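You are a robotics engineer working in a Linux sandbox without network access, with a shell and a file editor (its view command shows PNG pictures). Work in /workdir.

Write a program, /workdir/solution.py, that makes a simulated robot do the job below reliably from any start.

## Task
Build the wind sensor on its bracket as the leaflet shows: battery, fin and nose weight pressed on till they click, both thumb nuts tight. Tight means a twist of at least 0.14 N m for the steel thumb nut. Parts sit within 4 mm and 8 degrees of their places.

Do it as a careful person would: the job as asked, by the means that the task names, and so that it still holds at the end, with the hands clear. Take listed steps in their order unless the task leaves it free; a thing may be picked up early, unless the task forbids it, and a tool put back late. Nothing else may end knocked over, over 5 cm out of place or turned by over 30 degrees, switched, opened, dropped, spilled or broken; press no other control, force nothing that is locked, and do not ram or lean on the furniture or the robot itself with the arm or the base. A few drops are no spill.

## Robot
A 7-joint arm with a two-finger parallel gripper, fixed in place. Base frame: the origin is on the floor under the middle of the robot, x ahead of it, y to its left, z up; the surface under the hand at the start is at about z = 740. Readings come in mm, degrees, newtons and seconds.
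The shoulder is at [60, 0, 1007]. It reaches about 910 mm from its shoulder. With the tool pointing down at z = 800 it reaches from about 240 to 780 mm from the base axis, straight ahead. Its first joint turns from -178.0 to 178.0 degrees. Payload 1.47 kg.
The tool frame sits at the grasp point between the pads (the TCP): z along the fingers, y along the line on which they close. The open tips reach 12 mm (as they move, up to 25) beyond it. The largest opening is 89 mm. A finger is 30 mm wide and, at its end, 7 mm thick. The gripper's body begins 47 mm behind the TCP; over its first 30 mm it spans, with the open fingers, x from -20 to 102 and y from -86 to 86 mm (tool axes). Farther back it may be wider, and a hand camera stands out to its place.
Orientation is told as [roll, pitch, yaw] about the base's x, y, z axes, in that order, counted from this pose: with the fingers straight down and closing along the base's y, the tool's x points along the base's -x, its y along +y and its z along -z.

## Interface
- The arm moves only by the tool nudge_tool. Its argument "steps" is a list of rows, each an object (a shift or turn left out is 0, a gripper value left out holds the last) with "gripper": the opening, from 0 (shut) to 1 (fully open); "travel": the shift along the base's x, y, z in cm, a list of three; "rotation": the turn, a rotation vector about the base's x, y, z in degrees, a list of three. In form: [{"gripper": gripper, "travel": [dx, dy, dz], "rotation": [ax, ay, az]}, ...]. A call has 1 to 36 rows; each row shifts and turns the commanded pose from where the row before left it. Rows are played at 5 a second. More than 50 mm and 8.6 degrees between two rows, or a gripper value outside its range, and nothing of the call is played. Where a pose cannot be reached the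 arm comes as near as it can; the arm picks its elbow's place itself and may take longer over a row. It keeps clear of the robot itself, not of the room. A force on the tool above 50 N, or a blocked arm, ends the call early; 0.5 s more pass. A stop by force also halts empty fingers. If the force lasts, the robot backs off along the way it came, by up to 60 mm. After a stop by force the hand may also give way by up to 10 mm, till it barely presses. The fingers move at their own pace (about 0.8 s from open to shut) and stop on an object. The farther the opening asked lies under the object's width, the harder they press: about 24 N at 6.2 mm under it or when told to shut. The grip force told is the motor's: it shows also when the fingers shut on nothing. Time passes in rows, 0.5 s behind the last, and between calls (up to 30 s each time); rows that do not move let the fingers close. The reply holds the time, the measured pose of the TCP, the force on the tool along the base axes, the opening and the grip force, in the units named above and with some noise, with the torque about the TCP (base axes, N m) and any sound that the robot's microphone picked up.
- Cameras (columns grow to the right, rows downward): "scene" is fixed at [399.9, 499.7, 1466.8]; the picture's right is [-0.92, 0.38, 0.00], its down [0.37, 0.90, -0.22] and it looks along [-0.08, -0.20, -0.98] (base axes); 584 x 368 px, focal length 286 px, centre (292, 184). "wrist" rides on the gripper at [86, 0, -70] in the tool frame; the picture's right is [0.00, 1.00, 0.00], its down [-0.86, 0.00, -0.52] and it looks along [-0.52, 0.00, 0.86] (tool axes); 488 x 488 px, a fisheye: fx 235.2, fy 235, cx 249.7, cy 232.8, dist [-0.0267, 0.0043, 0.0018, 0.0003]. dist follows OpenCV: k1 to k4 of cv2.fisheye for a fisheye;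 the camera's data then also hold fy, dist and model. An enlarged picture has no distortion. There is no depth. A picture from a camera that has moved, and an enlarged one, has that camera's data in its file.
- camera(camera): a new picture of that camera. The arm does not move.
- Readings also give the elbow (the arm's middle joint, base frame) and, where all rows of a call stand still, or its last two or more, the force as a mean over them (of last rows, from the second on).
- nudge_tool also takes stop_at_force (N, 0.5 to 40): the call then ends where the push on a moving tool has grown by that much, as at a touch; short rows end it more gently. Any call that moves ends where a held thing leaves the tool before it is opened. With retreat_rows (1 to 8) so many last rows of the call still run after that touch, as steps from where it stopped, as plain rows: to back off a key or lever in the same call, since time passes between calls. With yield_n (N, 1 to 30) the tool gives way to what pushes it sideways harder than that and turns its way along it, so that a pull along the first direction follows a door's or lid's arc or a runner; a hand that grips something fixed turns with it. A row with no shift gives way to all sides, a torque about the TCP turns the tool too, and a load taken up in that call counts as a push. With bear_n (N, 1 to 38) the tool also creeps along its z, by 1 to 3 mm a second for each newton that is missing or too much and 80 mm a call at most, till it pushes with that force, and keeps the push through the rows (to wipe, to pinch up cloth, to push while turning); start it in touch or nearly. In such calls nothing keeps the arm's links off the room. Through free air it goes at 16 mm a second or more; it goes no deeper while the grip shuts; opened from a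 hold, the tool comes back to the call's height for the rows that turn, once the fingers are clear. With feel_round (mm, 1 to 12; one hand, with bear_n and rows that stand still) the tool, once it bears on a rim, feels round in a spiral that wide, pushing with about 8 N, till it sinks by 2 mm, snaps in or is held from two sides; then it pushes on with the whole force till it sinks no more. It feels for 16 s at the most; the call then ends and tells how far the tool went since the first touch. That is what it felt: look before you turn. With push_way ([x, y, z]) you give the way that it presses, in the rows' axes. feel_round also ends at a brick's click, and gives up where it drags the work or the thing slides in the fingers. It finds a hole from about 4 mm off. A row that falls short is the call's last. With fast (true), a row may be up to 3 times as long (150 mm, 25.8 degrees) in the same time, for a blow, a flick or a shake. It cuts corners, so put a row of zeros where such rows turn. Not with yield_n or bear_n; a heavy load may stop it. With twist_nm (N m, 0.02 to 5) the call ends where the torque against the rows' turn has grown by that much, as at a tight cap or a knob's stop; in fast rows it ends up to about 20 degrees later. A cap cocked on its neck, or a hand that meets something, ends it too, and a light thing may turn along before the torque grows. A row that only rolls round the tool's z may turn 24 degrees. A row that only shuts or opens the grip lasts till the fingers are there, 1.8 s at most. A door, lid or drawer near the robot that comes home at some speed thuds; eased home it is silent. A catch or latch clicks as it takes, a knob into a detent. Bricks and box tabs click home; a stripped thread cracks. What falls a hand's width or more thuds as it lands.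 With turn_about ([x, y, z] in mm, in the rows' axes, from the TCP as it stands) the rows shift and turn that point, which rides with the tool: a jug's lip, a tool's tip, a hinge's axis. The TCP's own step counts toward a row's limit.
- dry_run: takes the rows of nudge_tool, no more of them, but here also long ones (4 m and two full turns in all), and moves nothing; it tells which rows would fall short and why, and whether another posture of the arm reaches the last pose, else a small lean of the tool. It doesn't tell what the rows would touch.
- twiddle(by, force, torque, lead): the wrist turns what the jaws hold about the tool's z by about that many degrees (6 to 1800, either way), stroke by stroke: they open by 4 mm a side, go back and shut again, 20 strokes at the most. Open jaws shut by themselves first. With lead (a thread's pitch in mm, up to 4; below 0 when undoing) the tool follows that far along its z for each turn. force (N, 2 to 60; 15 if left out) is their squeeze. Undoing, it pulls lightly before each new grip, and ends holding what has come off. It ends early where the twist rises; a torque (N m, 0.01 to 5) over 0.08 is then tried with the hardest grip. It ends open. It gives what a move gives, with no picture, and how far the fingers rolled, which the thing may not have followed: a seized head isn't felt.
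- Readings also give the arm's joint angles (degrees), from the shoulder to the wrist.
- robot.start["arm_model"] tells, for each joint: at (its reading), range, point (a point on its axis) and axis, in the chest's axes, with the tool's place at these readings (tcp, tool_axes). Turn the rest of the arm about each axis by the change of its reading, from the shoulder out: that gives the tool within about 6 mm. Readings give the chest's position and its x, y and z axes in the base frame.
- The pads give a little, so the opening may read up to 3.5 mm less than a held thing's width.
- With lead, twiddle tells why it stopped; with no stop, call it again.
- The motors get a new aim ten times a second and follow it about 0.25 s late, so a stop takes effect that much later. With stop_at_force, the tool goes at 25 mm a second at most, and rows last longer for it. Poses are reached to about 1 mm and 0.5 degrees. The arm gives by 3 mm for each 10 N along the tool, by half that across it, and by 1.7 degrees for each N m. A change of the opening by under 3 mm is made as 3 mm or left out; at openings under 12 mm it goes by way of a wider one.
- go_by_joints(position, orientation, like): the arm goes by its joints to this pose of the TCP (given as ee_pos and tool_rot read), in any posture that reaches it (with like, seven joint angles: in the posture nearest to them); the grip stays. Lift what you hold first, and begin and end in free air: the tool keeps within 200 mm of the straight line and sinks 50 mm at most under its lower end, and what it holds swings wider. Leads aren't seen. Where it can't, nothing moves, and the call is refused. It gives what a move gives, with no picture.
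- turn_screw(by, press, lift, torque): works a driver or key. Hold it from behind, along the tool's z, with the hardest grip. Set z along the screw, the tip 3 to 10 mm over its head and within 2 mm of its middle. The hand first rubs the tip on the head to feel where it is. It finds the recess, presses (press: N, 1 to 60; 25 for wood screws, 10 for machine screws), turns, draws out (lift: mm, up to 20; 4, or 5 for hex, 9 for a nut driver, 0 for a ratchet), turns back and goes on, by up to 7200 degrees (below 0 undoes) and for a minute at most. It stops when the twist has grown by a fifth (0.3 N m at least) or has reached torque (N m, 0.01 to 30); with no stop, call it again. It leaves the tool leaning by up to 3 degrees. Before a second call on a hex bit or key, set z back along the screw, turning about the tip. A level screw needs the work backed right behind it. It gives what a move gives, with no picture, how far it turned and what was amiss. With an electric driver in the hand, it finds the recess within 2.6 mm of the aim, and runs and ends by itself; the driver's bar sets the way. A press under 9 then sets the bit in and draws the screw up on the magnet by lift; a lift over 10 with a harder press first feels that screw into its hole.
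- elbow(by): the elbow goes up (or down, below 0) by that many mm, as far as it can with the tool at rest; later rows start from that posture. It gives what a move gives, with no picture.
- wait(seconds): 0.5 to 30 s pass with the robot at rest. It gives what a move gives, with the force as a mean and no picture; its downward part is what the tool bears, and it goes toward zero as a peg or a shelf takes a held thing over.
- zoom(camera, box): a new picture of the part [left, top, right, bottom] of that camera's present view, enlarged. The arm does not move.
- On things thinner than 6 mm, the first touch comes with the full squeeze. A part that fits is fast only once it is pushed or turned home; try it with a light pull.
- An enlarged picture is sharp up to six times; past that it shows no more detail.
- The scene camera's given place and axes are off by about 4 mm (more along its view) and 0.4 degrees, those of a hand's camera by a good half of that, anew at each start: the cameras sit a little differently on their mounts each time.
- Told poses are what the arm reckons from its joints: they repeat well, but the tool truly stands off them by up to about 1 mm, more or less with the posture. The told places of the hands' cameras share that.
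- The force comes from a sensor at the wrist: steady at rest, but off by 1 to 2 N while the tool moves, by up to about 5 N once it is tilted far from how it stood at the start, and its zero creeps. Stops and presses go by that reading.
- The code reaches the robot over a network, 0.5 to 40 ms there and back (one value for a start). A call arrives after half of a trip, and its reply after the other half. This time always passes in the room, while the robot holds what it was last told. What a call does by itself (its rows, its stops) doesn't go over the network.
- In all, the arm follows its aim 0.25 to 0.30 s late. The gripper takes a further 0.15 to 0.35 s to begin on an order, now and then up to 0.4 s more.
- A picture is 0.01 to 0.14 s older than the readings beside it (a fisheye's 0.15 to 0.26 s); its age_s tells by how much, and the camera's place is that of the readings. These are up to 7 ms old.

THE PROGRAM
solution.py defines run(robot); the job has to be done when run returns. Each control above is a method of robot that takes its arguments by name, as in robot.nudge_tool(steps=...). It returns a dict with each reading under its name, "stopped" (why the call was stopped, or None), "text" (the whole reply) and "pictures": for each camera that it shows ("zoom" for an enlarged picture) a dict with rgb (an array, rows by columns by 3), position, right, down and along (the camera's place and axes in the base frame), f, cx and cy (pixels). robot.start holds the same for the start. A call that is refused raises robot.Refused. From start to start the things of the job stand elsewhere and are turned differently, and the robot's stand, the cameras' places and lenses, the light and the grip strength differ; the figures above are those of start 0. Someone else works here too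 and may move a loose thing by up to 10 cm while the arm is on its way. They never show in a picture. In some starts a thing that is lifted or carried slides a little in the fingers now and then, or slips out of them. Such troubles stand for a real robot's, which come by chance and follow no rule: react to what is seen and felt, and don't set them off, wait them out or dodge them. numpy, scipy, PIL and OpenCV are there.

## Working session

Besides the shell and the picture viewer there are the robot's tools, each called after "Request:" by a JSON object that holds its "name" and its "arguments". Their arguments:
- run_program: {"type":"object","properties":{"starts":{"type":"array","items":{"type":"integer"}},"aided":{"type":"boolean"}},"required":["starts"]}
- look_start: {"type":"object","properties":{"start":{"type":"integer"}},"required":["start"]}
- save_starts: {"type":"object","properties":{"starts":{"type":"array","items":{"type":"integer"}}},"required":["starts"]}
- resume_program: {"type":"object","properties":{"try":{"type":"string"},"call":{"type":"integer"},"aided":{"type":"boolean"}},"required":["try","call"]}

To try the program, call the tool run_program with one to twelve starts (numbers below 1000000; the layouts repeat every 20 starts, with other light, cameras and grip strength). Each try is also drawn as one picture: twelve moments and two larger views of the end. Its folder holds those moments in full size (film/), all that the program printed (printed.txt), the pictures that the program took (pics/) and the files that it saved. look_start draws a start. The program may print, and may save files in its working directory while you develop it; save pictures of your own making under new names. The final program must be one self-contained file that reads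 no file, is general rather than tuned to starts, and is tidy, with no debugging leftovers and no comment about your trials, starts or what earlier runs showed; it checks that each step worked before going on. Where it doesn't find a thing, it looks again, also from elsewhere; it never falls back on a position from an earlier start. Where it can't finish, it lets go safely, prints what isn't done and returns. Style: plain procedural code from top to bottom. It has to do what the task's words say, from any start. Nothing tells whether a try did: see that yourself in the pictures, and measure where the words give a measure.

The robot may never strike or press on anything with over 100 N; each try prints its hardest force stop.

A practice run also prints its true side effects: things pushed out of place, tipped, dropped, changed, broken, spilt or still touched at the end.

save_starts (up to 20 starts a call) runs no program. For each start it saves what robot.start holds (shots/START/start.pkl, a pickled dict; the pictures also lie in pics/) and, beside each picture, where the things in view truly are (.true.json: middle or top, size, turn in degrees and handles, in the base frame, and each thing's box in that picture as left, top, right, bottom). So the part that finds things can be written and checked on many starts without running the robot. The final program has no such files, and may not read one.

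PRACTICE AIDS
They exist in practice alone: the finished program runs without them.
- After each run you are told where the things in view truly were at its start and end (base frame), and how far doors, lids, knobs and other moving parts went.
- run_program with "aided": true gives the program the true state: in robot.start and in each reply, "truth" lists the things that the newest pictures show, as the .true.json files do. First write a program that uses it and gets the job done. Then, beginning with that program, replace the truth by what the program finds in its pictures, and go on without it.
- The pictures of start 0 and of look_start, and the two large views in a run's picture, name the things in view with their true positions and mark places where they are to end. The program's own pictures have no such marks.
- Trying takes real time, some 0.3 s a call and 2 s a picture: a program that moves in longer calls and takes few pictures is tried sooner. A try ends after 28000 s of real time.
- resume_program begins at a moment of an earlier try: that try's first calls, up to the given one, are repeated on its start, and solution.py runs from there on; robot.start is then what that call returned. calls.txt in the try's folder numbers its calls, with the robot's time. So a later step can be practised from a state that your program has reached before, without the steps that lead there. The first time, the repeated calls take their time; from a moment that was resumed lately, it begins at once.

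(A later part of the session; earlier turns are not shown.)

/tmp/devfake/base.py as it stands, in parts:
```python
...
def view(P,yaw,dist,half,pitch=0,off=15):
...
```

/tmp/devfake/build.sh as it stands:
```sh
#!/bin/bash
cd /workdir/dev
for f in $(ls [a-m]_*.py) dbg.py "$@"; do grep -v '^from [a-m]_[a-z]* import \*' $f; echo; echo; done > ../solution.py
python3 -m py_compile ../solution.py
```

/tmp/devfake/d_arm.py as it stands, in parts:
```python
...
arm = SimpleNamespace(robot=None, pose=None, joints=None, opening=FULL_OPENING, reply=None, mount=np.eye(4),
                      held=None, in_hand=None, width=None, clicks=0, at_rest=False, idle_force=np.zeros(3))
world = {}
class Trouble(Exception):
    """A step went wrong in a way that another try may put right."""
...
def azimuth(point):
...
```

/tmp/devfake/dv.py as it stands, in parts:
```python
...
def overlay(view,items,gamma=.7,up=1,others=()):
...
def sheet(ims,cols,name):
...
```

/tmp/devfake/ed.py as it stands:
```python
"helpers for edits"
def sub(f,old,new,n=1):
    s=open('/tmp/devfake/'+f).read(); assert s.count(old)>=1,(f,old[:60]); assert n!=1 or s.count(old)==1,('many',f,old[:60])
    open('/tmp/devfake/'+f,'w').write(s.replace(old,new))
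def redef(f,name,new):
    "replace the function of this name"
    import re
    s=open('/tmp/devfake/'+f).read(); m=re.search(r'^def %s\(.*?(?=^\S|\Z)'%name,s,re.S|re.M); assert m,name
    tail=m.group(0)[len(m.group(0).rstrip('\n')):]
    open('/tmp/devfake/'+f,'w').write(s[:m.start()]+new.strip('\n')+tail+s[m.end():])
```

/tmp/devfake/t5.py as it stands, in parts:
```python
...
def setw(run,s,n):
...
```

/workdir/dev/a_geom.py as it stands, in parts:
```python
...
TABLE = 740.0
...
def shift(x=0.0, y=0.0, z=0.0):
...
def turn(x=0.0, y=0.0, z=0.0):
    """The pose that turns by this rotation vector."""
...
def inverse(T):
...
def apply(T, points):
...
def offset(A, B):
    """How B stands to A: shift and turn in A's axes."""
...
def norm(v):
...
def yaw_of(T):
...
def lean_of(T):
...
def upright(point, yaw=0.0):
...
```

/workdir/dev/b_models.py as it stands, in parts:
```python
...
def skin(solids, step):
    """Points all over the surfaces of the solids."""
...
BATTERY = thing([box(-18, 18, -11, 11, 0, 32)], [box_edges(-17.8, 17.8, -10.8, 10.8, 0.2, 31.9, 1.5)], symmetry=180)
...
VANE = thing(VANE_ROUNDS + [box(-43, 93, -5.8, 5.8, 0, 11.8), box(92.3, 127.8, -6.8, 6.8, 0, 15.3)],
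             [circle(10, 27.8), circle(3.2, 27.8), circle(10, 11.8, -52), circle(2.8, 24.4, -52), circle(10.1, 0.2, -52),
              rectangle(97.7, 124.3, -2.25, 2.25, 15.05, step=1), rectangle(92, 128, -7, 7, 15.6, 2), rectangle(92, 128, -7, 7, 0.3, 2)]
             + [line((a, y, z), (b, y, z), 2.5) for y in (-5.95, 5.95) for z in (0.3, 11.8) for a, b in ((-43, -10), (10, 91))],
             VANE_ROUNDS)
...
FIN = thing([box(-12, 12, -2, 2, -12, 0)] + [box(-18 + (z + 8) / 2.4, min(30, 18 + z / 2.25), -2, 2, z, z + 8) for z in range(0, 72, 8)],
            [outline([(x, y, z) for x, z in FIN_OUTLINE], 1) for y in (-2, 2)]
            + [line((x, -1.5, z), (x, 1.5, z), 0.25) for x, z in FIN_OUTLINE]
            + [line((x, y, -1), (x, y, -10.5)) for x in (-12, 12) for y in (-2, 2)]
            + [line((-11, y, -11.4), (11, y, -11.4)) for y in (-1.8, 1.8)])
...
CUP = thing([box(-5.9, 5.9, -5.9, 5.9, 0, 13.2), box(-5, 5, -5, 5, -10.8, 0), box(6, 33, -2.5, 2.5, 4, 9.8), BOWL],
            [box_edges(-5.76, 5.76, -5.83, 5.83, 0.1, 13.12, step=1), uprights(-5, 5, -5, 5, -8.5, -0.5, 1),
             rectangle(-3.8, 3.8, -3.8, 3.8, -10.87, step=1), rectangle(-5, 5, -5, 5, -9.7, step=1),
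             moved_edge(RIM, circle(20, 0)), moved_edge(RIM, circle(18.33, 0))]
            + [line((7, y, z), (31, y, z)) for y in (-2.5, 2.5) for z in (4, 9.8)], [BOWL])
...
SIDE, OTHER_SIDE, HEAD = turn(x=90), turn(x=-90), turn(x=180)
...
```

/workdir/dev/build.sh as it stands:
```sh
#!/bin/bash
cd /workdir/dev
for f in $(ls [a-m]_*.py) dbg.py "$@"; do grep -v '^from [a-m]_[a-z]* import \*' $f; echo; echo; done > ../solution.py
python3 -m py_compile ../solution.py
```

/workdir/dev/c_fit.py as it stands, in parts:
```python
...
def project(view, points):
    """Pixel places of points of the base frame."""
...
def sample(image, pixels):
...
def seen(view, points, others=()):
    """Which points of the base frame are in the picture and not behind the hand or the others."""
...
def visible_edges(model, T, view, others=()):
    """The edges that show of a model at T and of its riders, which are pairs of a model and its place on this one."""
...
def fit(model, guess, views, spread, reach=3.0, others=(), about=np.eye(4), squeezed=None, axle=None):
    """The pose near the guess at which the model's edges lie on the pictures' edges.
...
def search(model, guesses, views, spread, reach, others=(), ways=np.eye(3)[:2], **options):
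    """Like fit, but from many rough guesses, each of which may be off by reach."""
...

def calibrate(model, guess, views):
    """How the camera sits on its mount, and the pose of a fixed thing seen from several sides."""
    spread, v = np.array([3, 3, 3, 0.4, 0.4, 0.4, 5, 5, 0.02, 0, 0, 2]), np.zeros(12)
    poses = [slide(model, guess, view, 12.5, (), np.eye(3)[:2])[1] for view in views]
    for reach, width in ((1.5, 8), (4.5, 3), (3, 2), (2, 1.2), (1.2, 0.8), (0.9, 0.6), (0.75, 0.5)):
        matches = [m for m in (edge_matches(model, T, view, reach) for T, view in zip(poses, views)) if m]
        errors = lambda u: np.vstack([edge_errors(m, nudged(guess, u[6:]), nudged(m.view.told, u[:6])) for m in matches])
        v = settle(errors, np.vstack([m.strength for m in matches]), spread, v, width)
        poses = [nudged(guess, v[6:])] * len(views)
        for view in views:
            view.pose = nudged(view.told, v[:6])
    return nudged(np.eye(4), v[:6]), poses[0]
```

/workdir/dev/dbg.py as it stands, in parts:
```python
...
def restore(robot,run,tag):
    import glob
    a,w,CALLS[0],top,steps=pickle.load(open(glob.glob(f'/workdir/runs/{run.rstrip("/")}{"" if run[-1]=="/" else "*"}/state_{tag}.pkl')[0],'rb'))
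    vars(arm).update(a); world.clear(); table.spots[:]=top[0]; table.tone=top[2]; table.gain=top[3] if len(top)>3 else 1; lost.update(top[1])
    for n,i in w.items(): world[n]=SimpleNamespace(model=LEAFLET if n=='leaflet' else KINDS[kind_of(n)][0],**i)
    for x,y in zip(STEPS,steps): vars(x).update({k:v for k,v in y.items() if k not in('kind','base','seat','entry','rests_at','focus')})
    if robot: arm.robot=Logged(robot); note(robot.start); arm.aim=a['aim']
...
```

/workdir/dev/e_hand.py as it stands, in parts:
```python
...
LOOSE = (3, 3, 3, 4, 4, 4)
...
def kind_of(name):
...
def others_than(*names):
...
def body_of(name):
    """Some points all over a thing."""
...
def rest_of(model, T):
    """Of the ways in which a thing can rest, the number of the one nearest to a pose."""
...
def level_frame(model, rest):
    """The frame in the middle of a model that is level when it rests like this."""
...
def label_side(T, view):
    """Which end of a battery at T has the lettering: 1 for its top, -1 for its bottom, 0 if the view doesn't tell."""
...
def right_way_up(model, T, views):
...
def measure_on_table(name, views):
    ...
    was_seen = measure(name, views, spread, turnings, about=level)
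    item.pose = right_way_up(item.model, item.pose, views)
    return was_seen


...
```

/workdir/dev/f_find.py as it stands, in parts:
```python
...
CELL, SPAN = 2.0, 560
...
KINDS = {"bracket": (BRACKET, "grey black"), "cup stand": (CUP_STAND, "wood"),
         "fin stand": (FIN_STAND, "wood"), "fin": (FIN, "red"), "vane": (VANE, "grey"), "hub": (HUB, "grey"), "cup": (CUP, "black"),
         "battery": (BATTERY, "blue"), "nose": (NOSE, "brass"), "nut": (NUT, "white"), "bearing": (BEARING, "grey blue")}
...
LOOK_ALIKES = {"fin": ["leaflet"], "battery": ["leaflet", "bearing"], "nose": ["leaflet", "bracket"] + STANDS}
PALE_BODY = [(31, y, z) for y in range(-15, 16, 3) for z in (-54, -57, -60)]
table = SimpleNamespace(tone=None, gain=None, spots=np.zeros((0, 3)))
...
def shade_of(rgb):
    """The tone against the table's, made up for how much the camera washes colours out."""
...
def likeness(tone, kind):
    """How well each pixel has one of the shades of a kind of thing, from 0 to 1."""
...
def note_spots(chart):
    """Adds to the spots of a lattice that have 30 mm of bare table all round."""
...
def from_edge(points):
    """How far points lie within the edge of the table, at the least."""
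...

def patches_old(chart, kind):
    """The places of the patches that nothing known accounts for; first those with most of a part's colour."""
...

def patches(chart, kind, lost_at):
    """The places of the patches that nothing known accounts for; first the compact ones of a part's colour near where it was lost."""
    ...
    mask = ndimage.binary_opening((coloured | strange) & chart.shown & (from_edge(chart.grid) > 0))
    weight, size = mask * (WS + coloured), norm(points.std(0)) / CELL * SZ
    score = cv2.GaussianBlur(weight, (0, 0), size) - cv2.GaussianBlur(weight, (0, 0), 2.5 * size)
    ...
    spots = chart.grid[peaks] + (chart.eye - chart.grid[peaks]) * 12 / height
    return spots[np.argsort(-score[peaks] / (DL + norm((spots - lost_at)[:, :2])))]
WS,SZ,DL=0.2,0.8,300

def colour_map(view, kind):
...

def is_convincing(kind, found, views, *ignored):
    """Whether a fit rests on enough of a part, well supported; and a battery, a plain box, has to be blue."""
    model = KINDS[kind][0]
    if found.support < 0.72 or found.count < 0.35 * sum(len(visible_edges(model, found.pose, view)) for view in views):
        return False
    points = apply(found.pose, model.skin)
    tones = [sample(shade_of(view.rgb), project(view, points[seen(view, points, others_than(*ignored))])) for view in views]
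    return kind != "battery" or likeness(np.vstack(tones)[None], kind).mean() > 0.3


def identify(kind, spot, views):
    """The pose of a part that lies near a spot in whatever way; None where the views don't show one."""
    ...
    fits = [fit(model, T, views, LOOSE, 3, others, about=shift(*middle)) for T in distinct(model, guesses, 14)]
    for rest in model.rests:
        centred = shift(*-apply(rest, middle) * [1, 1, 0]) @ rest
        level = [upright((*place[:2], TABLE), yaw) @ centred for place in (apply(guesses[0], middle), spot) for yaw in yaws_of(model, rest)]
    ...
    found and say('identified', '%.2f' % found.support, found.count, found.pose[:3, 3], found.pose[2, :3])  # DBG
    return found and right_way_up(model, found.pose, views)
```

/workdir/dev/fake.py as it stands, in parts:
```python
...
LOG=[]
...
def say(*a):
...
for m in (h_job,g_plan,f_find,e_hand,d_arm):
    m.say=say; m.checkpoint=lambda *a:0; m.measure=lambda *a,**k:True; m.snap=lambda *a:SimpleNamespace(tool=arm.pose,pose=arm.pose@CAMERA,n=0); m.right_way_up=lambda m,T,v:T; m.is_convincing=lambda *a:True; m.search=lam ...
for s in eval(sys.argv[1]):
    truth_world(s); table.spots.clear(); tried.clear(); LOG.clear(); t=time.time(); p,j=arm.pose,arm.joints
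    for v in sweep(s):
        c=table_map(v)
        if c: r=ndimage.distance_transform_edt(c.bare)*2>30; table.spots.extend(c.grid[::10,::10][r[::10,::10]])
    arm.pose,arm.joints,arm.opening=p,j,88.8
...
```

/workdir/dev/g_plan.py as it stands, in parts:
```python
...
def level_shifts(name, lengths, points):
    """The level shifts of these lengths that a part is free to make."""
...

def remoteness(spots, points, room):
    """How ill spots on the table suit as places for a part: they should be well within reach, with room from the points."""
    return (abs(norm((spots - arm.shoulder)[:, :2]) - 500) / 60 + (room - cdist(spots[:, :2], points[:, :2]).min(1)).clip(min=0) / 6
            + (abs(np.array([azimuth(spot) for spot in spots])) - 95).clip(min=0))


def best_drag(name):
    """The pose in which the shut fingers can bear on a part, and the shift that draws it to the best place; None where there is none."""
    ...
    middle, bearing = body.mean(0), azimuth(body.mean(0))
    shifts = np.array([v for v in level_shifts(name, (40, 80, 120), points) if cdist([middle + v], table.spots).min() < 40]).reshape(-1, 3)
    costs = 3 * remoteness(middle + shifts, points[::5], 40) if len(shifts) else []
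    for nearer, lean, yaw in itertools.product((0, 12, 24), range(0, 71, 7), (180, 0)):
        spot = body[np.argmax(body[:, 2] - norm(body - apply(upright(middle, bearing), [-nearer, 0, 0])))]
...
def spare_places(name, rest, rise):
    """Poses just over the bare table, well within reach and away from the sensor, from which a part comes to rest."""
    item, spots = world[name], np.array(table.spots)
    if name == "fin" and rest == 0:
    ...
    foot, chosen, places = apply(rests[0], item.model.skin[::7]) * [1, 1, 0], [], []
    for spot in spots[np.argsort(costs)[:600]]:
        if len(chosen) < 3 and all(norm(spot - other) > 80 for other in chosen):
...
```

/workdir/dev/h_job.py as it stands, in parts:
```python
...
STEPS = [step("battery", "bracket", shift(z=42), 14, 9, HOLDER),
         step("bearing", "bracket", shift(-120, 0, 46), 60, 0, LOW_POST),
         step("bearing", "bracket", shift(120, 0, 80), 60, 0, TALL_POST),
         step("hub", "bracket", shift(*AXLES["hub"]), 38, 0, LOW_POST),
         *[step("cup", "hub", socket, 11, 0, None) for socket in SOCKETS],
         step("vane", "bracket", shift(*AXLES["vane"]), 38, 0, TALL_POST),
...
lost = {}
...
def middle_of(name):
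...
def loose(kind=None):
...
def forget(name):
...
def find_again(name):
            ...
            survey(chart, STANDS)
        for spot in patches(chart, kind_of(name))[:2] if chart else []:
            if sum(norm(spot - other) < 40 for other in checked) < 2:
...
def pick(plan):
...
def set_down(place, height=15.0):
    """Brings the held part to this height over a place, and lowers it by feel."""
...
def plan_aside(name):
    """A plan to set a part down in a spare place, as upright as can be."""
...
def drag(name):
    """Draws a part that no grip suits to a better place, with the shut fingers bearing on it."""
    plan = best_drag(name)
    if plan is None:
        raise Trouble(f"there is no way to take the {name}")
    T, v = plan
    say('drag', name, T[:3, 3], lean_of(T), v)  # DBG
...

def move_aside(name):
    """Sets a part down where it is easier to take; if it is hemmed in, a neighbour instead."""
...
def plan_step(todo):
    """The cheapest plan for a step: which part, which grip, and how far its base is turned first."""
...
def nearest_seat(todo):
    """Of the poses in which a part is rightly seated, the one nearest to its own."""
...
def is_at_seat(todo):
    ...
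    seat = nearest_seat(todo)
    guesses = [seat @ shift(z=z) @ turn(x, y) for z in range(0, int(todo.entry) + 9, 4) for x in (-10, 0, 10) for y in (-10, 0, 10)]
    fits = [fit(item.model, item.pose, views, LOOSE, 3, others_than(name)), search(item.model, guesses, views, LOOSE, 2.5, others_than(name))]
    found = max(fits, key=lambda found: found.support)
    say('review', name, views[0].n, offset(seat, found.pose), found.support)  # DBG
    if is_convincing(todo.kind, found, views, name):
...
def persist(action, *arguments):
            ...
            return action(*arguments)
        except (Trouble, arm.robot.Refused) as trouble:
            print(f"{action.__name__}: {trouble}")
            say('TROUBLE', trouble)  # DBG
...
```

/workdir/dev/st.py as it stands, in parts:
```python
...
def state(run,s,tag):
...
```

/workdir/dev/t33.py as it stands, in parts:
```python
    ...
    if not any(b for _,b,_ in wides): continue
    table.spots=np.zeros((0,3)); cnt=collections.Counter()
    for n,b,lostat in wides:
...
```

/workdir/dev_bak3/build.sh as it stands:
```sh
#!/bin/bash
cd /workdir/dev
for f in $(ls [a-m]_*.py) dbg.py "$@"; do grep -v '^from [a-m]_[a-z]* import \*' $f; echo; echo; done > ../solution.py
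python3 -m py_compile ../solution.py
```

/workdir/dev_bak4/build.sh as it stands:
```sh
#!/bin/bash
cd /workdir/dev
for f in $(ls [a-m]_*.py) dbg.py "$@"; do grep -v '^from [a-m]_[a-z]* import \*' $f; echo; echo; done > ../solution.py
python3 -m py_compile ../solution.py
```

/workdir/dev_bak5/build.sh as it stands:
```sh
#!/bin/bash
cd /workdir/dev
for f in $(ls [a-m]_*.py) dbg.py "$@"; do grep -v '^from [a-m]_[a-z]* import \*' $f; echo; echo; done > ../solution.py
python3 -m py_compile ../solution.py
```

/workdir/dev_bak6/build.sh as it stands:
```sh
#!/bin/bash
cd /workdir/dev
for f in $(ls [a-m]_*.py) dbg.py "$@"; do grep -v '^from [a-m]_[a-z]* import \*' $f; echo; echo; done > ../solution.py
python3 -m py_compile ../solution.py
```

```bash
cd /workdir/dev; cat > p1.py <<'E'
from ed import *
import re
s=open('f_find.py').read()
a=s.index('def patches_old'); b=s.index('def patches(chart, kind, lost_at)')
s=s[:a]+s[b:]
s=s.replace("WS,SZ,DL=0.2,0.8,300\n","\n").replace("mask * (WS + coloured), norm(points.std(0)) / CELL * SZ","mask * (0.2 + coloured), 0.8 * norm(points.std(0)) / CELL").replace("(DL + norm","(300 + norm")
open('f_find.py','w').write(s)
redef('f_find.py','is_convincing','''
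def is_convincing(kind, found, views, *ignored):
    """Whether a fit rests on enough of a part, well supported; and a battery, a plain box, has to be blue."""
    model = KINDS[kind][0]
    shown = sum(len(visible_edges(model, found.pose, view)) for view in views)
    if found.support < CONVINCING.get(kind, 0.72) or found.count < max(40, 0.35 * shown):
        return False
    points = apply(found.pose, model.skin)
    tones = np.vstack([sample(shade_of(view.rgb), project(view, points[seen(view, points, others_than(*ignored))])) for view in views])
    return kind != "battery" or likeness(tones[None], kind).sum() > 0.3 * len(tones)
''')
sub('f_find.py','PALE_BODY = ','''# A small round part fits all sorts of corners, so more of its edges have to be there.
CONVINCING = {"bearing": 0.87, "nut": 0.85, "nose": 0.82}
PALE_BODY = ''')
sub('f_find.py',"return found and right_way_up(model, found.pose, views)","return found and as_it_lies(model, found.pose, views)")
redef('e_hand.py','right_way_up','''
def as_it_lies(model, T, views):
    """Corrects a loose part's pose: a battery's way up is told by its lettering, and a fallen part lies flat on the table."""
    if model is BATTERY and sum(label_side(T, view) for view in views) < 0:
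        T = T @ shift(z=32) @ HEAD
    rest = rest_of(model, T)
    level = level_frame(model, model.rests[rest])
    frame, height = T @ level, TABLE + (model.rests[rest] @ level)[2, 3]
    if rest and model is not CUP and lean_of(frame) < 8 and frame[2, 3] < height + 1.5:
        return upright((*frame[:2, 3], height), yaw_of(frame)) @ inverse(level)
    return T
''')
sub('e_hand.py',"item.pose = right_way_up(item.model, item.pose, views)","item.pose = as_it_lies(item.model, item.pose, views)")
sub('h_job.py',"for spot in patches(chart, kind_of(name))[:2] if chart else []:","for spot in patches(chart, kind_of(name), lost[name])[:2] if chart else []:")
redef('h_job.py','move_aside','''
def is_hemmed_in(name, other):
    """Whether a part could be taken if another one weren't there."""
    item = world.pop(other)
    plan = plan_aside(name)
    world[other] = item
    return plan is not None


def move_aside(name):
    """Sets a part down where it is easier to take; if it is hemmed in, its neighbour instead."""
    gap = lambda other: cdist(body_of(other), body_of(name)).min()
    neighbours = [other for other in sorted(loose(), key=gap) if other != name and gap(other) < 70]
    plan = plan_aside(name) or next((plan_aside(other) for other in neighbours if is_hemmed_in(name, other)), None)
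    if plan is None:
        return drag(name)
    say('aside', plan.name, plan.cost, plan.grip.cost, plan.out, plan.place[:3, 3], lean_of(plan.place))  # DBG
    pick(plan)
    set_down(plan.place)
''')
sub('h_job.py','''    if plan is None:
        raise Trouble(f"there is no way to take the {name}")''','''    if plan is None:
        forget(name)
        raise Trouble(f"there is no way to take the {name}")''')
sub('h_job.py','''    guesses = [seat @ shift(z=z) @ turn(x, y) for z in range(0, int(todo.entry) + 9, 4) for x in (-10, 0, 10) for y in (-10, 0, 10)]
''','''    yaws, tilts = range(-21, 22, 3) if name == "vane" else [0], (-10, 0, 10)
    guesses = [seat @ shift(z=z) @ turn(z=yaw) @ turn(x, y) for z, yaw, x, y
               in itertools.product(range(0, int(todo.entry) + 9, 4), yaws, tilts, tilts)]
''')
redef('g_plan.py','remoteness','''
def remoteness(spots, points, room):
    """How ill spots suit as places for a part: they should be well within reach and the table's edge, with room from the points."""
    cramped = (room - cdist(spots[:, :2], points[:, :2]).min(1)).clip(min=0) / 6 + (100 - from_edge(spots)).clip(min=0) / 15
    return cramped + abs(norm((spots - arm.shoulder)[:, :2]) - 500) / 60 + (abs(np.array([azimuth(spot) for spot in spots])) - 95).clip(min=0)
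''')
sub('g_plan.py','''    shifts = np.array([v for v in level_shifts(name, (40, 80, 120), points) if cdist([middle + v], table.spots).min() < 40]).reshape(-1, 3)
    costs = 3 * remoteness(middle + shifts, points[::5], 40) if len(shifts) else []
''','''    shifts = np.array([v for v in level_shifts(name, (40, 80, 120), points) if from_edge(body + v).min() > 40]).reshape(-1, 3)
    costs = 3 * remoteness(middle + shifts, points[::5], 40) if len(shifts) else []
''')
sub('g_plan.py',"item, spots = world[name], np.array(table.spots)","item, spots = world[name], table.spots")
sub('g_plan.py',"np.argsort(costs)[:600]","np.argsort(costs)[:300]")
sub('h_job.py',"        except (Trouble, arm.robot.Refused) as trouble:\n            print(f\"{action","        except (Trouble, ValueError, arm.robot.Refused) as trouble:\n            print(f\"{action")
sub('fake.py',"m.right_way_up=","m.as_it_lies=")
sub('fake.py',"table.spots.clear();","table.spots=np.zeros((0,3));")
sub('fake.py',"if c: r=ndimage.distance_transform_edt(c.bare)*2>30; table.spots.extend(c.grid[::10,::10][r[::10,::10]])","if c: note_spots(c)")
sub('fake.py',"for s in eval(sys.argv[1]):","""_f=d_arm.follow
def follow(kind,way,h=2):
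    if arm.held:
        e=min(from_edge(T[:3,3]) for T,_ in way); z=max(T[2,3] for T,_ in way)-TABLE
        if e<min(40,from_edge(way[0][0][:3,3])-3,from_edge(way[-1][0][:3,3])-3) or e<10 or z>230: LOG.append('<%s e%d z%d>'%(arm.held,e,z))
    _f(kind,way,h)
d_arm.follow=follow
for s in eval(sys.argv[1]):""")
sub('st.py',"table.spots[:]=top[0];","table.spots=np.unique(np.round(np.array(top[0])/20)*20,axis=0) if isinstance(top[0],list) else top[0];")
sub('dbg.py',"table.spots[:]=top[0];","table.spots=np.unique(np.round(np.array(top[0])/20)*20,axis=0) if isinstance(top[0],list) else top[0];")
E
python3 p1.py; grep -n right_way_up *.py; (OMP_NUM_THREADS=1 python3 fake.py '[0,3,5,9,10,14,16]' > f1.txt 2>&1 &  OMP_NUM_THREADS=1 python3 fake.py '[1,7,8,11,13,15,18]' > f2.txt 2>&1; wait); cat f1.txt f2.txt
```

```text
p1.py:22:sub('f_find.py',"return found and right_way_up(model, found.pose, views)","return found and as_it_lies(model, found.pose, views)")
p1.py:23:redef('e_hand.py','right_way_up','''
p1.py:35:sub('e_hand.py',"item.pose = right_way_up(item.model, item.pose, views)","item.pose = as_it_lies(item.model, item.pose, views)")
p1.py:80:sub('fake.py',"m.right_way_up=","m.as_it_lies=")
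0 40s aside cup 2 0 0 [164 430 749] 90|battery 5 1 0|bearing 1 2 0 0|bearing 2 2 0 0|hub 0 0 0|cup 1 1 0 0|cup 2 2 0 -60|swing hub -60 cup 1 3|cup 3 2 1 165|swing hub 165 cup 1 3|<cup 3 e258 z433>|<cup 3 e387 z433>|swing hub 15 cup 3 3|vane 2 2 0|nut 1 1 0 0|nut 2 0 0 0|aside nose 10 5 [580 -21 741] 0|nose 1 0 0|fin 4 2 0
3 76s aside nut 2 9 4 [260 480 741] 0|aside nose 6 4 [180 559 741] 0|battery 5 1 0|bearing 1 2 0 0|bearing 2 4 2 0|<bearing 2 e249 z230>|hub 0 0 0|cup 3 2 0 120|swing hub 120 hub 0|cup 2 2 0 -30|swing hub -30 cup 3 3|cup 1 2 1 150|swing hub 150 cup 2 3|vane 2 2 0|nut 1 1 0 0|nut 2 2 2 0|<nut 2 e235 z230>|nose 1 0 0|fin 12 10 0|<fin e161 z271>|<fin e161 z271>
5 43s aside cup 3 0 0 [334 456 749] 90|battery 5 1 0|bearing 1 2 0 0|bearing 2 6 3 0|hub 0 0 0|cup 3 1 0 0|cup 1 2 0 -105|swing hub -105 cup 3 3|cup 2 4 1 -30|swing hub -30 cup 1 3|<cup 2 e253 z232>|swing hub 15 cup 1 3|vane 2 0 0 [ 30 -52   0]|nut 1 1 0 0|nut 2 0 0 0|nose 1 0 0|fin 26 20 30|swing vane 30 vane 2|<fin e146 z230>|swing vane -30 vane 2
9 88s aside cup 1 10 8 [216 466 749] 90|aside nose 14 6 [ -8 -13   0] [239 360 741] 0|<nose e208 z244>|<nose e121 z244>|battery 5 1 0|bearing 1 2 0 0|bearing 2 2 0 0|<bearing 2 e156 z230>|hub 0 0 0|cup 3 1 0 0|cup 2 2 0 -90|swing hub -90 cup 3 3|<cup 2 e317 z248>|<cup 2 e165 z248>|cup 1 2 0 -120|swing hub -120 cup 2 3|swing hub -30 cup 3 3|vane 1 0 0 [-15 -26   0]|nut 2 1 0 0|<nut 2 e257 z230>|nut 1 10 6 0|<nut 1 e259 z230>|nose 1 0 0|fin 27 21 0|<fin e143 z230>|<fin e260 z230>
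10 46s aside cup 2 2 1 [656 126 749] 90|aside nut 2 12 7 [500 620 741] 0|<nut 2 e185 z239>|<nut 2 e185 z239>|battery 5 1 0|bearing 1 2 0 0|bearing 2 4 2 0|hub 0 0 0|cup 2 1 0 0|cup 1 2 0 -30|swing hub -30 cup 2 3|cup 3 2 0 -120|swing hub -120 cup 1 3|swing hub 30 cup 1 3|vane 4 3 0|<vane e127 z309>|<vane e220 z310>|nut 1 1 0 0|aside nut 2 4 3 [180 560 741] 0|nut 2 5 5 0|nose 4 3 0|<nose e206 z242>|<nose e206 z242>|fin 17 12 0|<fin e234 z230>
14 45s aside cup 3 5 4 [198 586 749] 90|battery 5 1 0|bearing 1 2 0 0|bearing 2 2 0 0|<bearing 2 e116 z230>|hub 3 3 0|<hub e194 z230>|<hub e254 z230>|cup 3 1 0 120|swing hub 120 hub 0|cup 1 2 1 -105|swing hub -105 cup 3 3|cup 2 11 5 0|swing hub -15 cup 1 3|vane 0 0 0|<vane e94 z230>|nut 1 1 0 0|<nut 1 e165 z239>|<nut 1 e165 z239>|nut 2 0 0 0|<nut 2 e151 z230>|nose 2 2 0|fin 20 12 -120|swing vane -120 vane 1|<fin e131 z431>|<fin e151 z431>|swing vane 120 vane 1
16 44s aside cup 1 3 2 [ 46 542 749] 90|battery 5 1 0|bearing 1 2 0 0|bearing 2 2 0 0|<bearing 2 e43 z230>|hub 0 0 0|cup 2 1 0 0|cup 1 2 0 -60|swing hub -60 cup 2 3|cup 3 2 0 -120|swing hub -120 cup 1 3|swing hub 60 cup 2 3|vane 0 0 0|<vane e125 z230>|nut 2 1 0 0|nut 1 2 0 0|<nut 1 e197 z230>|nose 1 0 0|<nose e258 z230>|fin 1 0 30|swing vane 30 vane 0|swing vane -30 vane 2
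1 69s aside cup 2 1 0 [ 522 -206  749] 90|aside nut 2 6 3 [ 500 -320  741] 0|aside nose 7 2 [ 379 -380  741] 0|<nose e204 z239>|<nose e141 z239>|battery 6 0 0|bearing 1 2 0 0|bearing 2 2 0 0|<bearing 2 e60 z230>|<bearing 2 e241 z230>|hub 0 0 0|<hub e100 z230>|cup 2 2 0 -45|swing hub -45 hub 0|<cup 2 e330 z248>|<cup 2 e201 z303>|<cup 2 e201 z303>|cup 3 5 3 -165|swing hub -165 cup 2 4|<cup 3 e162 z303>|<cup 3 e169 z303>|aside cup 1 6 5 [574 516 749] 90|cup 1 2 1 -120|swing hub -120 cup 2 3|<cup 1 e165 z303>|<cup 1 e165 z303>|swing hub -30 cup 1 3|vane 0 0 0|<vane e241 z230>|nut 1 1 0 0|<nut 1 e63 z230>|nut 2 0 0 0|<nut 2 e209 z230>|nose 1 0 0|<nose e149 z230>|fin 1 0 0|<fin e183 z230>
7 67s aside cup 1 3 3 [186 522 749] 90|battery 5 1 0|bearing 1 2 0 0|bearing 2 2 0 0|hub 0 0 0|<hub e83 z230>|cup 1 1 0 120|swing hub 120 hub 0|cup 3 2 0 -30|swing hub -30 cup 1 3|cup 2 2 0 -120|swing hub -120 cup 3 3|<cup 2 e226 z232>|swing hub 30 cup 3 3|vane 0 0 0|nut 1 1 0 0|aside nut 2 8 3 [560  60 741] 0|<nut 2 e277 z236>|<nut 2 e115 z236>|nut 2 0 0 0|nose 1 0 0|<nose e147 z230>|fin 13 10 0|<fin e219 z230>|<fin e237 z230>|!jump|!jump|!jump
8 46s aside cup 2 10 6 [516 246 749] 90|<cup 2 e231 z252>|<cup 2 e97 z252>|aside cup 3 0 0 [622  74 749] 90|<cup 3 e107 z244>|<cup 3 e107 z244>|battery 5 1 0|bearing 1 2 0 0|<bearing 1 e94 z230>|bearing 2 2 0 0|<bearing 2 e76 z230>|hub 0 0 0|cup 2 1 0 0|cup 3 2 0 -60|swing hub -60 cup 2 3|cup 1 2 0 180|swing hub 180 cup 2 4|vane 0 0 0|<vane e203 z230>|nut 1 1 0 0|<nut 1 e137 z230>|nut 2 0 0 0|<nut 2 e27 z230>|nose 5 5 0|<nose e228 z230>|<nose e246 z230>|fin 12 10 0|<fin e219 z230>
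11 68s aside cup 2 1 1 [438 366 749] 90|<cup 2 e401 z245>|<cup 2 e447 z245>|aside cup 3 7 4 [450 436 749] 90|<cup 3 e322 z244>|<cup 3 e323 z244>|battery 5 1 0|bearing 1 2 0 0|bearing 2 2 0 0|aside hub 18 12 [520 300 741] 0|<hub e177 z431>|<hub e334 z431>|hub 0 0 0|cup 3 2 0 75|swing hub 75 hub 0|cup 1 3 0 -120|swing hub -120 cup 3 3|<cup 1 e324 z238>|cup 2 3 0 -120|swing hub -120 cup 1 3|swing hub 45 cup 3 3|vane 0 0 0|nut 2 1 0 0|nut 1 1 0 0|nose 4 3 0|<nose e393 z310>|<nose e441 z310>|fin 6 4 0|<fin e274 z230>|<fin e412 z230>
13 66s aside nut 2 1 0 [180 500 741] 0|battery 6 1 0|bearing 1 2 0 0|bearing 2 2 0 0|hub 0 0 0|<hub e252 z230>|cup 2 1 0 120|swing hub 120 hub 0|cup 1 2 0 -30|swing hub -30 cup 2 3|<cup 1 e140 z303>|<cup 1 e231 z303>|cup 3 2 0 -120|swing hub -120 cup 1 3|<cup 3 e231 z240>|swing hub 30 cup 1 3|vane 0 0 0|nut 1 1 0 0|nut 2 0 0 0|nose 8 6 0|fin 29 24 0
15 55s aside nose 5 4 [159 480 741] 0|battery 5 1 0|bearing 1 2 0 0|<bearing 1 e382 z230>|bearing 2 2 0 0|hub 0 0 0|<hub e382 z230>|cup 1 1 0 105|swing hub 105 hub 0|cup 2 5 0 -15|swing hub -15 cup 1 3|cup 3 2 0 135|swing hub 135 cup 2 3|swing hub 15 cup 3 3|vane 0 0 0|<vane e385 z248>|<vane e345 z248>|nut 1 1 0 0|nut 2 0 0 0|nose 1 0 0|fin 13 9 0|<fin e306 z230>|!jump
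18 68s aside bearing 2 5 4 [600 119 741] 0|battery 5 1 0|bearing 1 2 0 0|<bearing 1 e252 z230>|bearing 2 2 0 0|hub 0 0 0|cup 1 1 0 0|cup 2 2 0 -30|swing hub -30 cup 1 3|cup 3 2 1 105|swing hub 105 cup 2 3|swing hub 45 cup 3 3|vane 5 4 0 [-13  -8   0]|<vane e247 z230>|nut 1 1 0 0|nut 2 0 0 0|nose 6 3 0|<nose e202 z242>|<nose e202 z242>|fin 16 12 0|<fin e192 z230>
```

```bash
cd /workdir/dev; cat > t35.py <<'E'
from st import *
from t5 import setw
def load(run,s,tag,n):
    state(run,s,tag); base={k:i.base for k,i in world.items()}; v=setw(run,s,n)
    for k,i in world.items(): i.base=base.get(k)
    arm.held=arm.width=None
    return v
def show(name):
    t=time.time(); a=plan_aside(name); print('aside',a and (a.cost,a.place[:3,3],lean_of(a.place)),'%.0fs'%(time.time()-t))
    t=time.time(); p=best_drag(name); print('drag',p and (p[0][:3,3],lean_of(p[0]),p[1]),'%.0fs'%(time.time()-t))
if __name__=='__main__':
    load('045',101,'2',114); print(world['bearing 2'].pose, apply(inverse(world['bracket'].pose),middle_of('bearing 2'))); show('bearing 2')
    import re
    for l in open('/workdir/runs/045_start105/log.txt'):
        m=re.match(r'# identify fin (\d+) \[(.*?)\]',l)
        if m: last=m
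        if l.startswith('# identified') and 'last' in dir():
            n=int(last[1]); spot=np.array(last[2].split(),float)
            load('045',105,'11',n); vs=[setw('045',105,n+i) for i in range(3)]; load('045',105,'11',n); del world['fin']
            T=identify('fin',spot,vs); world['fin']=SimpleNamespace(model=FIN,pose=T,base=None); print(T[:3,3],from_edge(middle_of('fin')))
            t=time.time(); p=plan_step(STEPS[-1]); print('step',p and (p.cost,p.by),'%.0fs'%(time.time()-t))
            if not p: show('fin')
E
OMP_NUM_THREADS=1 python3 t35.py 2>&1 | cut -c1-150 | grep -v '^identify'
```

```text
[[  0.72   0.    -0.69 491.18]
 [ -0.69   0.    -0.72  21.86]
 [  0.     1.     0.   750.58]
 [  0.     0.     0.     1.  ]] [106.11  15.9   10.44]
aside None 1s
drag None 1s
identified 0.85 857 [781.55 114.65 741.74] [-0.06  1.    0.01]
[781.55 114.66 742.  ] 231.39063884369364
step None 1s
aside None 0s
drag (array([809.44,  90.59, 771.56]), np.float64(166.0), array([-120.,    0.,    0.])) 6s
identified 0.76 885 [674.64 116.06 741.34] [0. 1. 0.]
[674.64 116.06 742.  ] 155.7066965441029
step (np.float64(18.271439931543743), -120) 1s
identified 0.77 911 [563.11 116.54 742.36] [ 0.09  1.   -0.04]
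[563.16 116.58 742.  ] 76.67879689162459
step (np.float64(18.2493875861727), -120) 1s
identified 0.78 899 [533.4  134.11 742.79] [ 0.11  0.99 -0.04]
[533.46 134.15 742.  ] 67.72129305200087
step (np.float64(18.19282415157446), -120) 1s
identified 0.77 876 [534.98 102.08 741.49] [0. 1. 0.]
[534.98 102.08 742.  ] 46.592852347472785
step (np.float64(18.28442757354565), -120) 1s
identified 0.77 897 [537.69  68.06 741.81] [0. 1. 0.]
[537.69  68.06 742.  ] 24.832039079308345
step (np.float64(18.387073482839824), -120) 1s
identified 0.76 874 [549.1   64.96 742.08] [ 0.06 -1.   -0.03]
[549.08  64.92 742.  ] 48.153089451280835
step (np.float64(18.216130748739136), 150) 1s
```

```bash
cd /workdir/dev; cat > t36.py <<'E'
from t35 import *
for ns in ((128,131),(198,201)):
    load('045',108,'7',ns[0]); vs=[setw('045',108,n) for n in ns]; load('045',108,'7',ns[1])
    todo=STEPS[7]; todo.name=name='vane'; item=world['vane']; seat=nearest_seat(todo); t=time.time()
    yaws, tilts = range(-21, 22, 3), (-10, 0, 10)
    guesses = [seat @ shift(z=z) @ turn(z=yaw) @ turn(x, y) for z, yaw, x, y in itertools.product(range(0, int(todo.entry) + 9, 4), yaws, tilts, tilts)]
    f=search(item.model, guesses, vs, LOOSE, 2.5, others_than(name)); print(offset(seat,f.pose),f.support,time.time()-t)
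    print([(t['centre'],t['tilt'],t['yaw']) for t in vs[0].rec['truth'] if 'vane' in t['name']])
E
OMP_NUM_THREADS=1 python3 t36.py; ./build.sh
```

```text
[ 1.06 -3.68 24.02 -9.41 11.78  3.01] 0.407901 10.767234325408936
[([676.0, 273.0, 876.0], 22, -46.0)]
[-1.67 -0.11 21.63 -0.05  7.23 -0.68] 0.63922954 11.39119029045105
[([674.0, 273.0, 875.0], 5, -45.0)]
```

```bash
cd /workdir/dev; cat > t36.py <<'E'
from t35 import *
ims=[]
for ns in ((128,131),(198,201)):
    load('045',108,'7',ns[0]); vs=[setw('045',108,n) for n in ns]; load('045',108,'7',ns[1])
    todo=STEPS[7]; todo.name=name='vane'; item=world['vane']; seat=nearest_seat(todo); t=time.time()
    yaws, tilts = range(-21, 22, 3), (-10, 0, 10)
    guesses = [seat @ shift(z=z) @ turn(z=yaw) @ turn(x, y) for z, yaw, x, y in itertools.product(range(0, int(todo.entry) + 9, 4), yaws, tilts, tilts)]
    f=search(item.model, guesses, vs, LOOSE, 2.5, others_than(name))
    for _ in range(3):
        f=fit(item.model,f.pose,vs,(5,5,5,10,10,10),5,others_than(name)); print(offset(seat,f.pose),f.support,time.time()-t)
    ims+=[overlay(v,[(VANE,f.pose)]) for v in vs]
sheet([cv2.resize(i,(400,400)) for i in ims],4,'vw')
E
OMP_NUM_THREADS=1 python3 t36.py
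```

```text
[ 0.98 -3.23 25.07 -9.62 12.2   2.81] 0.41504282 10.94026231765747
[ 1.06 -2.81 25.8  -9.5  12.2   2.56] 0.42266068 11.024555683135986
[  0.64  -0.73  31.14 -10.85  15.36   1.73] 0.4912403 11.11070466041565
[-0.82 -0.05 21.52  0.16  5.22  0.18] 0.8785752 11.532150030136108
[-0.82 -0.05 21.52  0.16  5.22  0.18] 0.8785491 11.611690044403076
[-0.82 -0.05 21.52  0.16  5.22  0.18] 0.8785466 11.692334175109863
```

View /workdir/pics/vw.png

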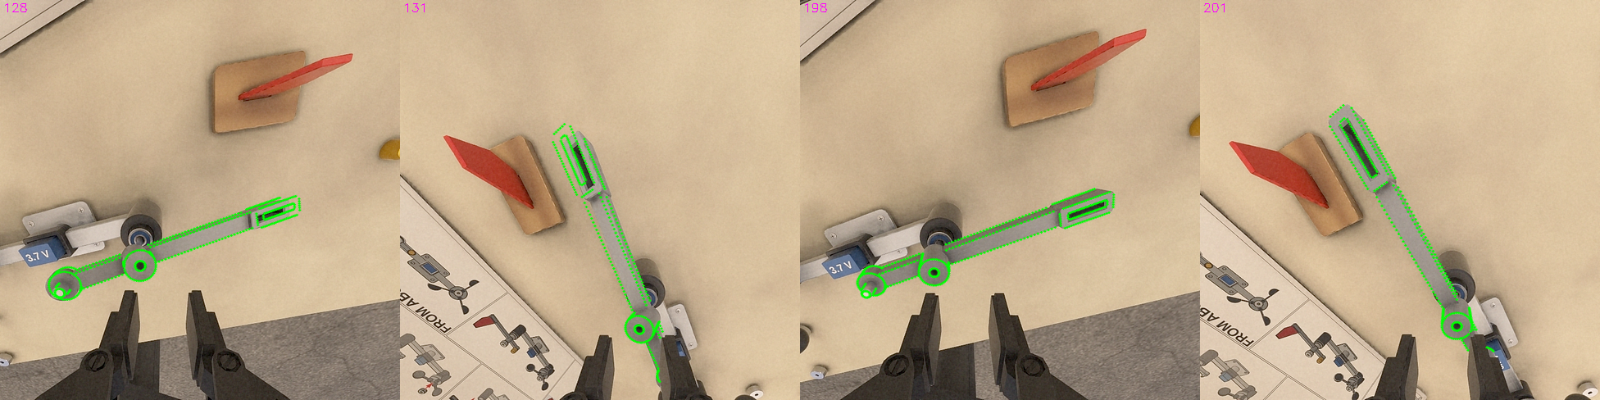

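```bash
cd /workdir/dev; cat > p1.py <<'E'
from ed import *
sub('c_fit.py','def calibrate(','''def refine(model, found, views, others):
    """Lets a poor fit wander on, and gives the best that it comes by."""
    fits = [found]
    while found.support < 0.8 and len(fits) < 8:
        fits.append(fit(model, fits[-1].pose, views, (5, 5, 5, 10, 10, 10), 5, others, about=shift(*model.skin.mean(0))))
    return max(fits, key=lambda each: each.support)


def calibrate(''')
sub('h_job.py',"    found = max(fits, key=lambda found: found.support)\n    say('review'","    found = refine(item.model, max(fits, key=lambda found: found.support), views, others_than(name))\n    say('review'")
sub('f_find.py',"    for rest in model.rests:\n        centred","    fits.append(refine(model, max(fits, key=lambda f: f.support), views, others))\n    for rest in model.rests:\n        centred")
sub('t36.py',"""    for _ in range(3):
        f=fit(item.model,f.pose,vs,(5,5,5,10,10,10),5,others_than(name));""","""    for _ in range(1):
        f=refine(item.model,f,vs,others_than(name));""")
E
python3 p1.py; OMP_NUM_THREADS=1 python3 t36.py; (OMP_NUM_THREADS=1 timeout 500 python3 t23.py '[("045",s) for s in (140,136)]' > f1.txt 2>&1 & OMP_NUM_THREADS=1 timeout 500 python3 t23.py '[("045",s) for s in (114,101,102,104,111,112)]' > f2.txt 2>&1; wait); cut -c1-170 f1.txt f2.txt
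```

```text
[ -0.86  -0.46  31.63 -10.23  18.93   0.42] 0.84552187 11.338240385055542
[-0.82 -0.05 21.52  0.16  5.22  0.18] 0.87857336 11.39638090133667
140 cup 126 6s TRUTH ([280.0, 405.0, 748.0], 90) | 0.37 0.46 0.39 0.43 0.42 ..  0.92 0.63 | 0.92 1052 [278. 400. 752.] 91
140 nut 174 4s TRUTH [] | 0.21 0.38 0.34 0.22 0.21 ..  0.26 0.44 0.25 |
140 nut 178 3s TRUTH [] | 0.24 0.22 0.26 0.24 0.23 ..  0.25 0.36 0.25 |
140 nut 185 4s TRUTH [] | 0.46 0.45 0.42 0.45 0.43 ..  0.25 0.38 0.31 |
140 nut 188 3s TRUTH [] | 0.20 0.25 0.15 0.22 0.21 ..  0.35 0.46 0.40 |
140 nut 192 4s TRUTH ([340.0, 367.0, 748.0], 0) | 0.33 0.35 0.35 0.24 0.31 ..  1.03 0.40 0.36 | 1.03 408 [340. 366. 748.] 0
140 nose 207 3s TRUTH [] | 0.06 0.06 0.07 0.05 0.05 ..  0.17 0.38 0.21 |
140 nose 210 3s TRUTH [] | 0.16 0.24 0.22 0.26 0.22 ..  0.34 0.36 0.34 |
140 nose 217 3s TRUTH [] | 0.28 0.29 0.17 0.18 0.19 ..  0.26 0.32 0.30 |
140 nose 221 3s TRUTH [] | 0.00 0.00 0.01 0.00 0.01 ..  0.05 0.03 0.06 |
140 nose 224 4s TRUTH [] | 0.21 0.27 0.23 0.35 0.24 ..  0.38 0.75 0.31 |
140 fin 278 7s TRUTH ([773.0, 158.0, 787.0], 7) | 0.70 0.82 0.71 0.44 0.43 ..  0.57 0.29 0.76 0.65 | 0.86 655 [777. 155. 785.] 8
140 fin 339 5s TRUTH [] | 0.12 0.11 0.06 0.12 0.04 ..  0.31 0.44 0.73 0.78 | 0.78 437 [668. 531. 742.] 90
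140 fin 342 5s TRUTH [] | 0.11 0.17 0.10 0.17 0.15 ..  0.34 0.03 0.57 0.48 |
140 fin 347 8s TRUTH ([742.0, 146.0, 755.0], 108) | 0.54 0.54 0.54 0.44 0.65 ..  0.23 0.27 0.38 0.43 |
140 fin 350 6s TRUTH [] | 0.13 0.10 0.10 0.11 0.09 ..  0.19 0.17 0.10 0.17 |
140 fin 358 8s TRUTH ([742.0, 146.0, 755.0], 108) | 0.53 0.73 0.72 0.27 0.44 ..  0.30 0.19 0.37 0.50 | 0.74 765 [739. 150. 756.] 111
136 cup 50 6s TRUTH ([332.0, 491.0, 748.0], 90) | 0.35 0.36 0.40 0.40 0.35 ..  0.92 0.41 | 0.92 1073 [334. 496. 751.] 91
136 hub 81 7s TRUTH ([457.0, 232.0, 754.0], 0) | 0.57 0.89 0.57 0.56 0.88 ..  0.92 0.28 0.28 0.44 | 0.92 1454 [458. 232. 749.] 0
136 cup 102 6s TRUTH ([295.0, 247.0, 750.0], 90) | 0.76 0.25 0.20 0.28 0.77 ..  0.45 0.80 | 0.80 814 [301. 245. 747.] 91
136 nut 152 4s TRUTH ([407.0, 309.0, 748.0], 180) | 0.36 0.35 0.33 0.34 0.34 ..  0.74 0.45 1.02 | 1.02 393 [408. 309. 747.] 180
136 nut 172 2s TRUTH [] | 0.03 0.10 0.07 0.07 0.07 ..  0.14 0.15 0.13 |
136 nut 176 3s TRUTH [] | 0.16 0.15 0.18 0.29 0.16 ..  0.25 0.85 0.21 |
136 nut 186 3s TRUTH ([375.0, 431.0, 845.0], 0) | 0.26 0.25 0.25 0.21 0.30 ..  0.20 0.46 0.64 |
136 nut 207 3s TRUTH [] | 0.00 0.00 0.00 0.00 0.00 ..  0.04 0.03 0.03 |
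136 nut 238 3s TRUTH [] | 0.00 0.00 0.00 0.00 0.00 ..  0.05 0.07 0.05 |
136 nut 243 4s TRUTH [] | 0.20 0.26 0.30 0.15 0.13 ..  0.31 0.54 0.32 |
136 nut 254 4s TRUTH [] | 0.32 0.23 0.27 0.34 0.23 ..  0.24 0.11 0.13 |
136 nut 260 3s TRUTH [] | 0.09 0.11 0.10 0.14 0.16 ..  0.19 0.34 0.30 |
136 nut 263 3s TRUTH [] | 0.00 0.00 0.00 0.00 0.00 ..  0.03 0.03 0.03 |
136 nut 272 4s TRUTH [] | 0.14 0.14 0.15 0.18 0.13 ..  0.22 0.30 0.19 |
136 nut 291 2s TRUTH [] | 0.09 0.09 0.17 0.08 0.15 ..  0.17 0.26 0.33 |
136 nut 297 4s TRUTH [] | 0.04 0.01 0.00 0.09 0.01 ..  0.08 0.19 0.09 |
136 nut 310 3s TRUTH ([375.0, 431.0, 845.0], 0) | 0.06 0.07 0.12 0.25 0.11 ..  0.30 0.46 0.03 |
136 nut 335 3s TRUTH ([375.0, 431.0, 845.0], 0) | 0.77 0.45 0.28 0.77 0.16 ..  0.04 0.17 0.08 |
114 cup 57 6s TRUTH ([360.0, 503.0, 748.0], 90) | 0.90 0.43 0.90 0.90 0.89 ..  0.95 0.38 | 0.95 558 [346. 512. 753.] 100
114 cup 77 6s TRUTH ([316.0, 428.0, 750.0], 90) | 0.84 0.84 0.84 0.86 0.82 ..  0.48 0.87 | 0.87 807 [313. 432. 747.] 91
114 bearing 94 4s TRUTH ([332.0, 412.0, 751.0], 0) | 0.44 0.62 0.43 0.63 0.47 ..  1.02 0.51 | 1.02 560 [332. 412. 751.] 0
114 cup 98 6s TRUTH ([382.0, 483.0, 750.0], 90) | 0.79 0.80 0.80 0.80 0.79 ..  0.34 0.83 | 0.83 820 [377. 480. 747.] 90
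114 cup 145 5s TRUTH ([450.0, 322.0, 748.0], 90) | 0.42 0.40 0.45 0.46 0.42 ..  0.90 0.59 | 0.90 1075 [450. 316. 751.] 91
114 nut 190 4s TRUTH ([640.0, 171.0, 748.0], 0) | 0.31 0.33 0.32 0.36 0.32 ..  1.02 0.39 0.39 | 1.02 406 [640. 171. 748.] 0
101 cup 68 6s TRUTH ([467.0, 486.0, 752.0], 90) | 0.22 0.23 0.25 0.23 0.21 ..  0.32 0.27 |
101 nut 81 5s TRUTH ([509.0, -285.0, 748.0], 0) | 0.27 0.30 0.30 0.30 0.30 ..  1.00 0.37 0.40 | 1.00 406 [ 509. -285.  748.] 0
101 nose 90 3s TRUTH ([520.0, -85.0, 751.0], 0) | 0.99 0.98 0.99 0.98 0.99 ..  1.01 0.46 0.52 | 1.01 229 [520. -85. 751.] 0
101 bearing 111 4s TRUTH ([484.0, 14.0, 751.0], 90) | 0.63 0.55 0.53 0.45 0.47 ..  0.48 0.96 | 0.96 279 [484.  14. 751.] 90
101 nose 184 3s TRUTH ([582.0, -73.0, 751.0], 0) | 0.99 0.97 0.50 0.70 0.58 ..  1.01 0.52 0.52 | 1.01 229 [582. -73. 751.] 0
102 bearing 51 4s TRUTH ([430.0, 574.0, 751.0], 0) | 0.48 0.44 0.48 0.38 0.37 ..  1.01 0.52 | 1.01 560 [430. 574. 751.] 0
102 hub 78 7s TRUTH ([620.0, 366.0, 754.0], 0) | 0.89 0.89 0.89 0.29 0.89 ..  0.92 0.32 0.34 0.45 | 0.92 1446 [620. 366. 750.] 0
102 cup 119 6s TRUTH ([480.0, 251.0, 748.0], 90) | 0.86 0.86 0.85 0.49 0.48 ..  0.89 0.61 | 0.89 1052 [476. 248. 752.] 90
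102 vane 149 13s TRUTH ([551.0, -29.0, 754.0], 0) | 0.76 0.51 0.35 0.34 0.34 ..  0.80 0.45 0.40 | 0.80 1375 [550. -40. 748.] 0
102 vane 164 12s TRUTH ([572.0, 15.0, 754.0], 0) | 0.30 0.32 0.31 0.37 0.44 ..  0.76 0.31 0.38 | 0.76 1349 [561.  13. 748.] 0
102 nose 198 3s TRUTH ([630.0, 25.0, 751.0], 180) | 0.65 0.62 0.66 0.60 0.68 ..  0.52 0.66 0.68 | 0.87 272 [629.  25. 751.] 178
104 battery 54 5s TRUTH ([608.0, -113.0, 751.0], 90) | 0.36 0.32 0.36 0.36 0.36 ..  0.31 0.93 0.36 0.30 | 0.93 437 [ 608. -113.  751.] 90
104 battery 67 5s TRUTH ([698.0, 108.0, 751.0], 90) | 0.34 0.49 0.48 0.49 0.47 ..  0.37 0.91 0.42 0.35 | 0.91 468 [698. 108. 751.] 90
104 cup 71 6s TRUTH ([699.0, 10.0, 748.0], 90) | 0.91 0.37 0.91 0.40 0.91 ..  0.94 0.51 | 0.94 1032 [701.   5. 751.] 90
104 hub 107 7s TRUTH ([652.0, -63.0, 754.0], 0) | 0.87 0.88 0.54 0.39 0.37 ..  0.91 0.33 0.33 0.47 | 0.91 1453 [652. -63. 749.] 0
104 cup 140 6s TRUTH ([699.0, -35.0, 748.0], 90) | 0.42 0.88 0.45 0.37 0.39 ..  0.90 0.27 | 0.90 1071 [697. -31. 751.] 90
104 nose 180 4s TRUTH ([575.0, -493.0, 750.0], 90) | 0.59 0.59 0.59 0.60 0.54 ..  0.56 0.99 0.48 | 0.99 235 [ 575. -494.  750.] 90
111 hub 109 7s TRUTH ([110.0, 641.0, 754.0], 0) | 0.55 0.88 0.54 0.55 0.55 ..  0.91 0.27 0.31 0.32 | 0.91 1428 [110. 641. 749.] 0
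111 cup 113 6s TRUTH ([9.0, 691.0, 748.0], 90) | 0.30 0.31 0.30 0.46 0.29 ..  0.95 0.40 | 0.95 429 [ 13. 708. 752.] 79
111 hub 124 8s TRUTH ([46.0, 575.0, 754.0], 0) | 0.88 0.50 0.35 0.89 0.89 ..  0.92 0.29 0.31 0.47 | 0.92 1452 [ 47. 575. 749.] 0
111 cup 166 6s TRUTH ([85.0, 566.0, 752.0], 101) | 0.86 0.80 0.86 0.86 0.83 ..  0.32 0.89 | 0.89 831 [ 81. 562. 750.] 100
112 nut 46 5s TRUTH ([582.0, -138.0, 748.0], 0) | 0.32 0.32 0.32 0.34 0.41 ..  1.00 0.42 0.43 | 1.00 408 [ 582. -138.  747.] 0
112 battery 65 5s TRUTH ([682.0, -364.0, 758.0], 90) | 0.85 0.76 0.39 0.39 0.84 ..  0.63 0.32 0.88 0.63 | 0.88 400 [ 681. -364.  758.] 90
112 bearing 86 4s TRUTH ([591.0, -36.0, 751.0], 0) | 0.46 0.99 0.99 0.46 0.48 ..  1.02 0.51 | 1.02 561 [591. -36. 751.] 0
```

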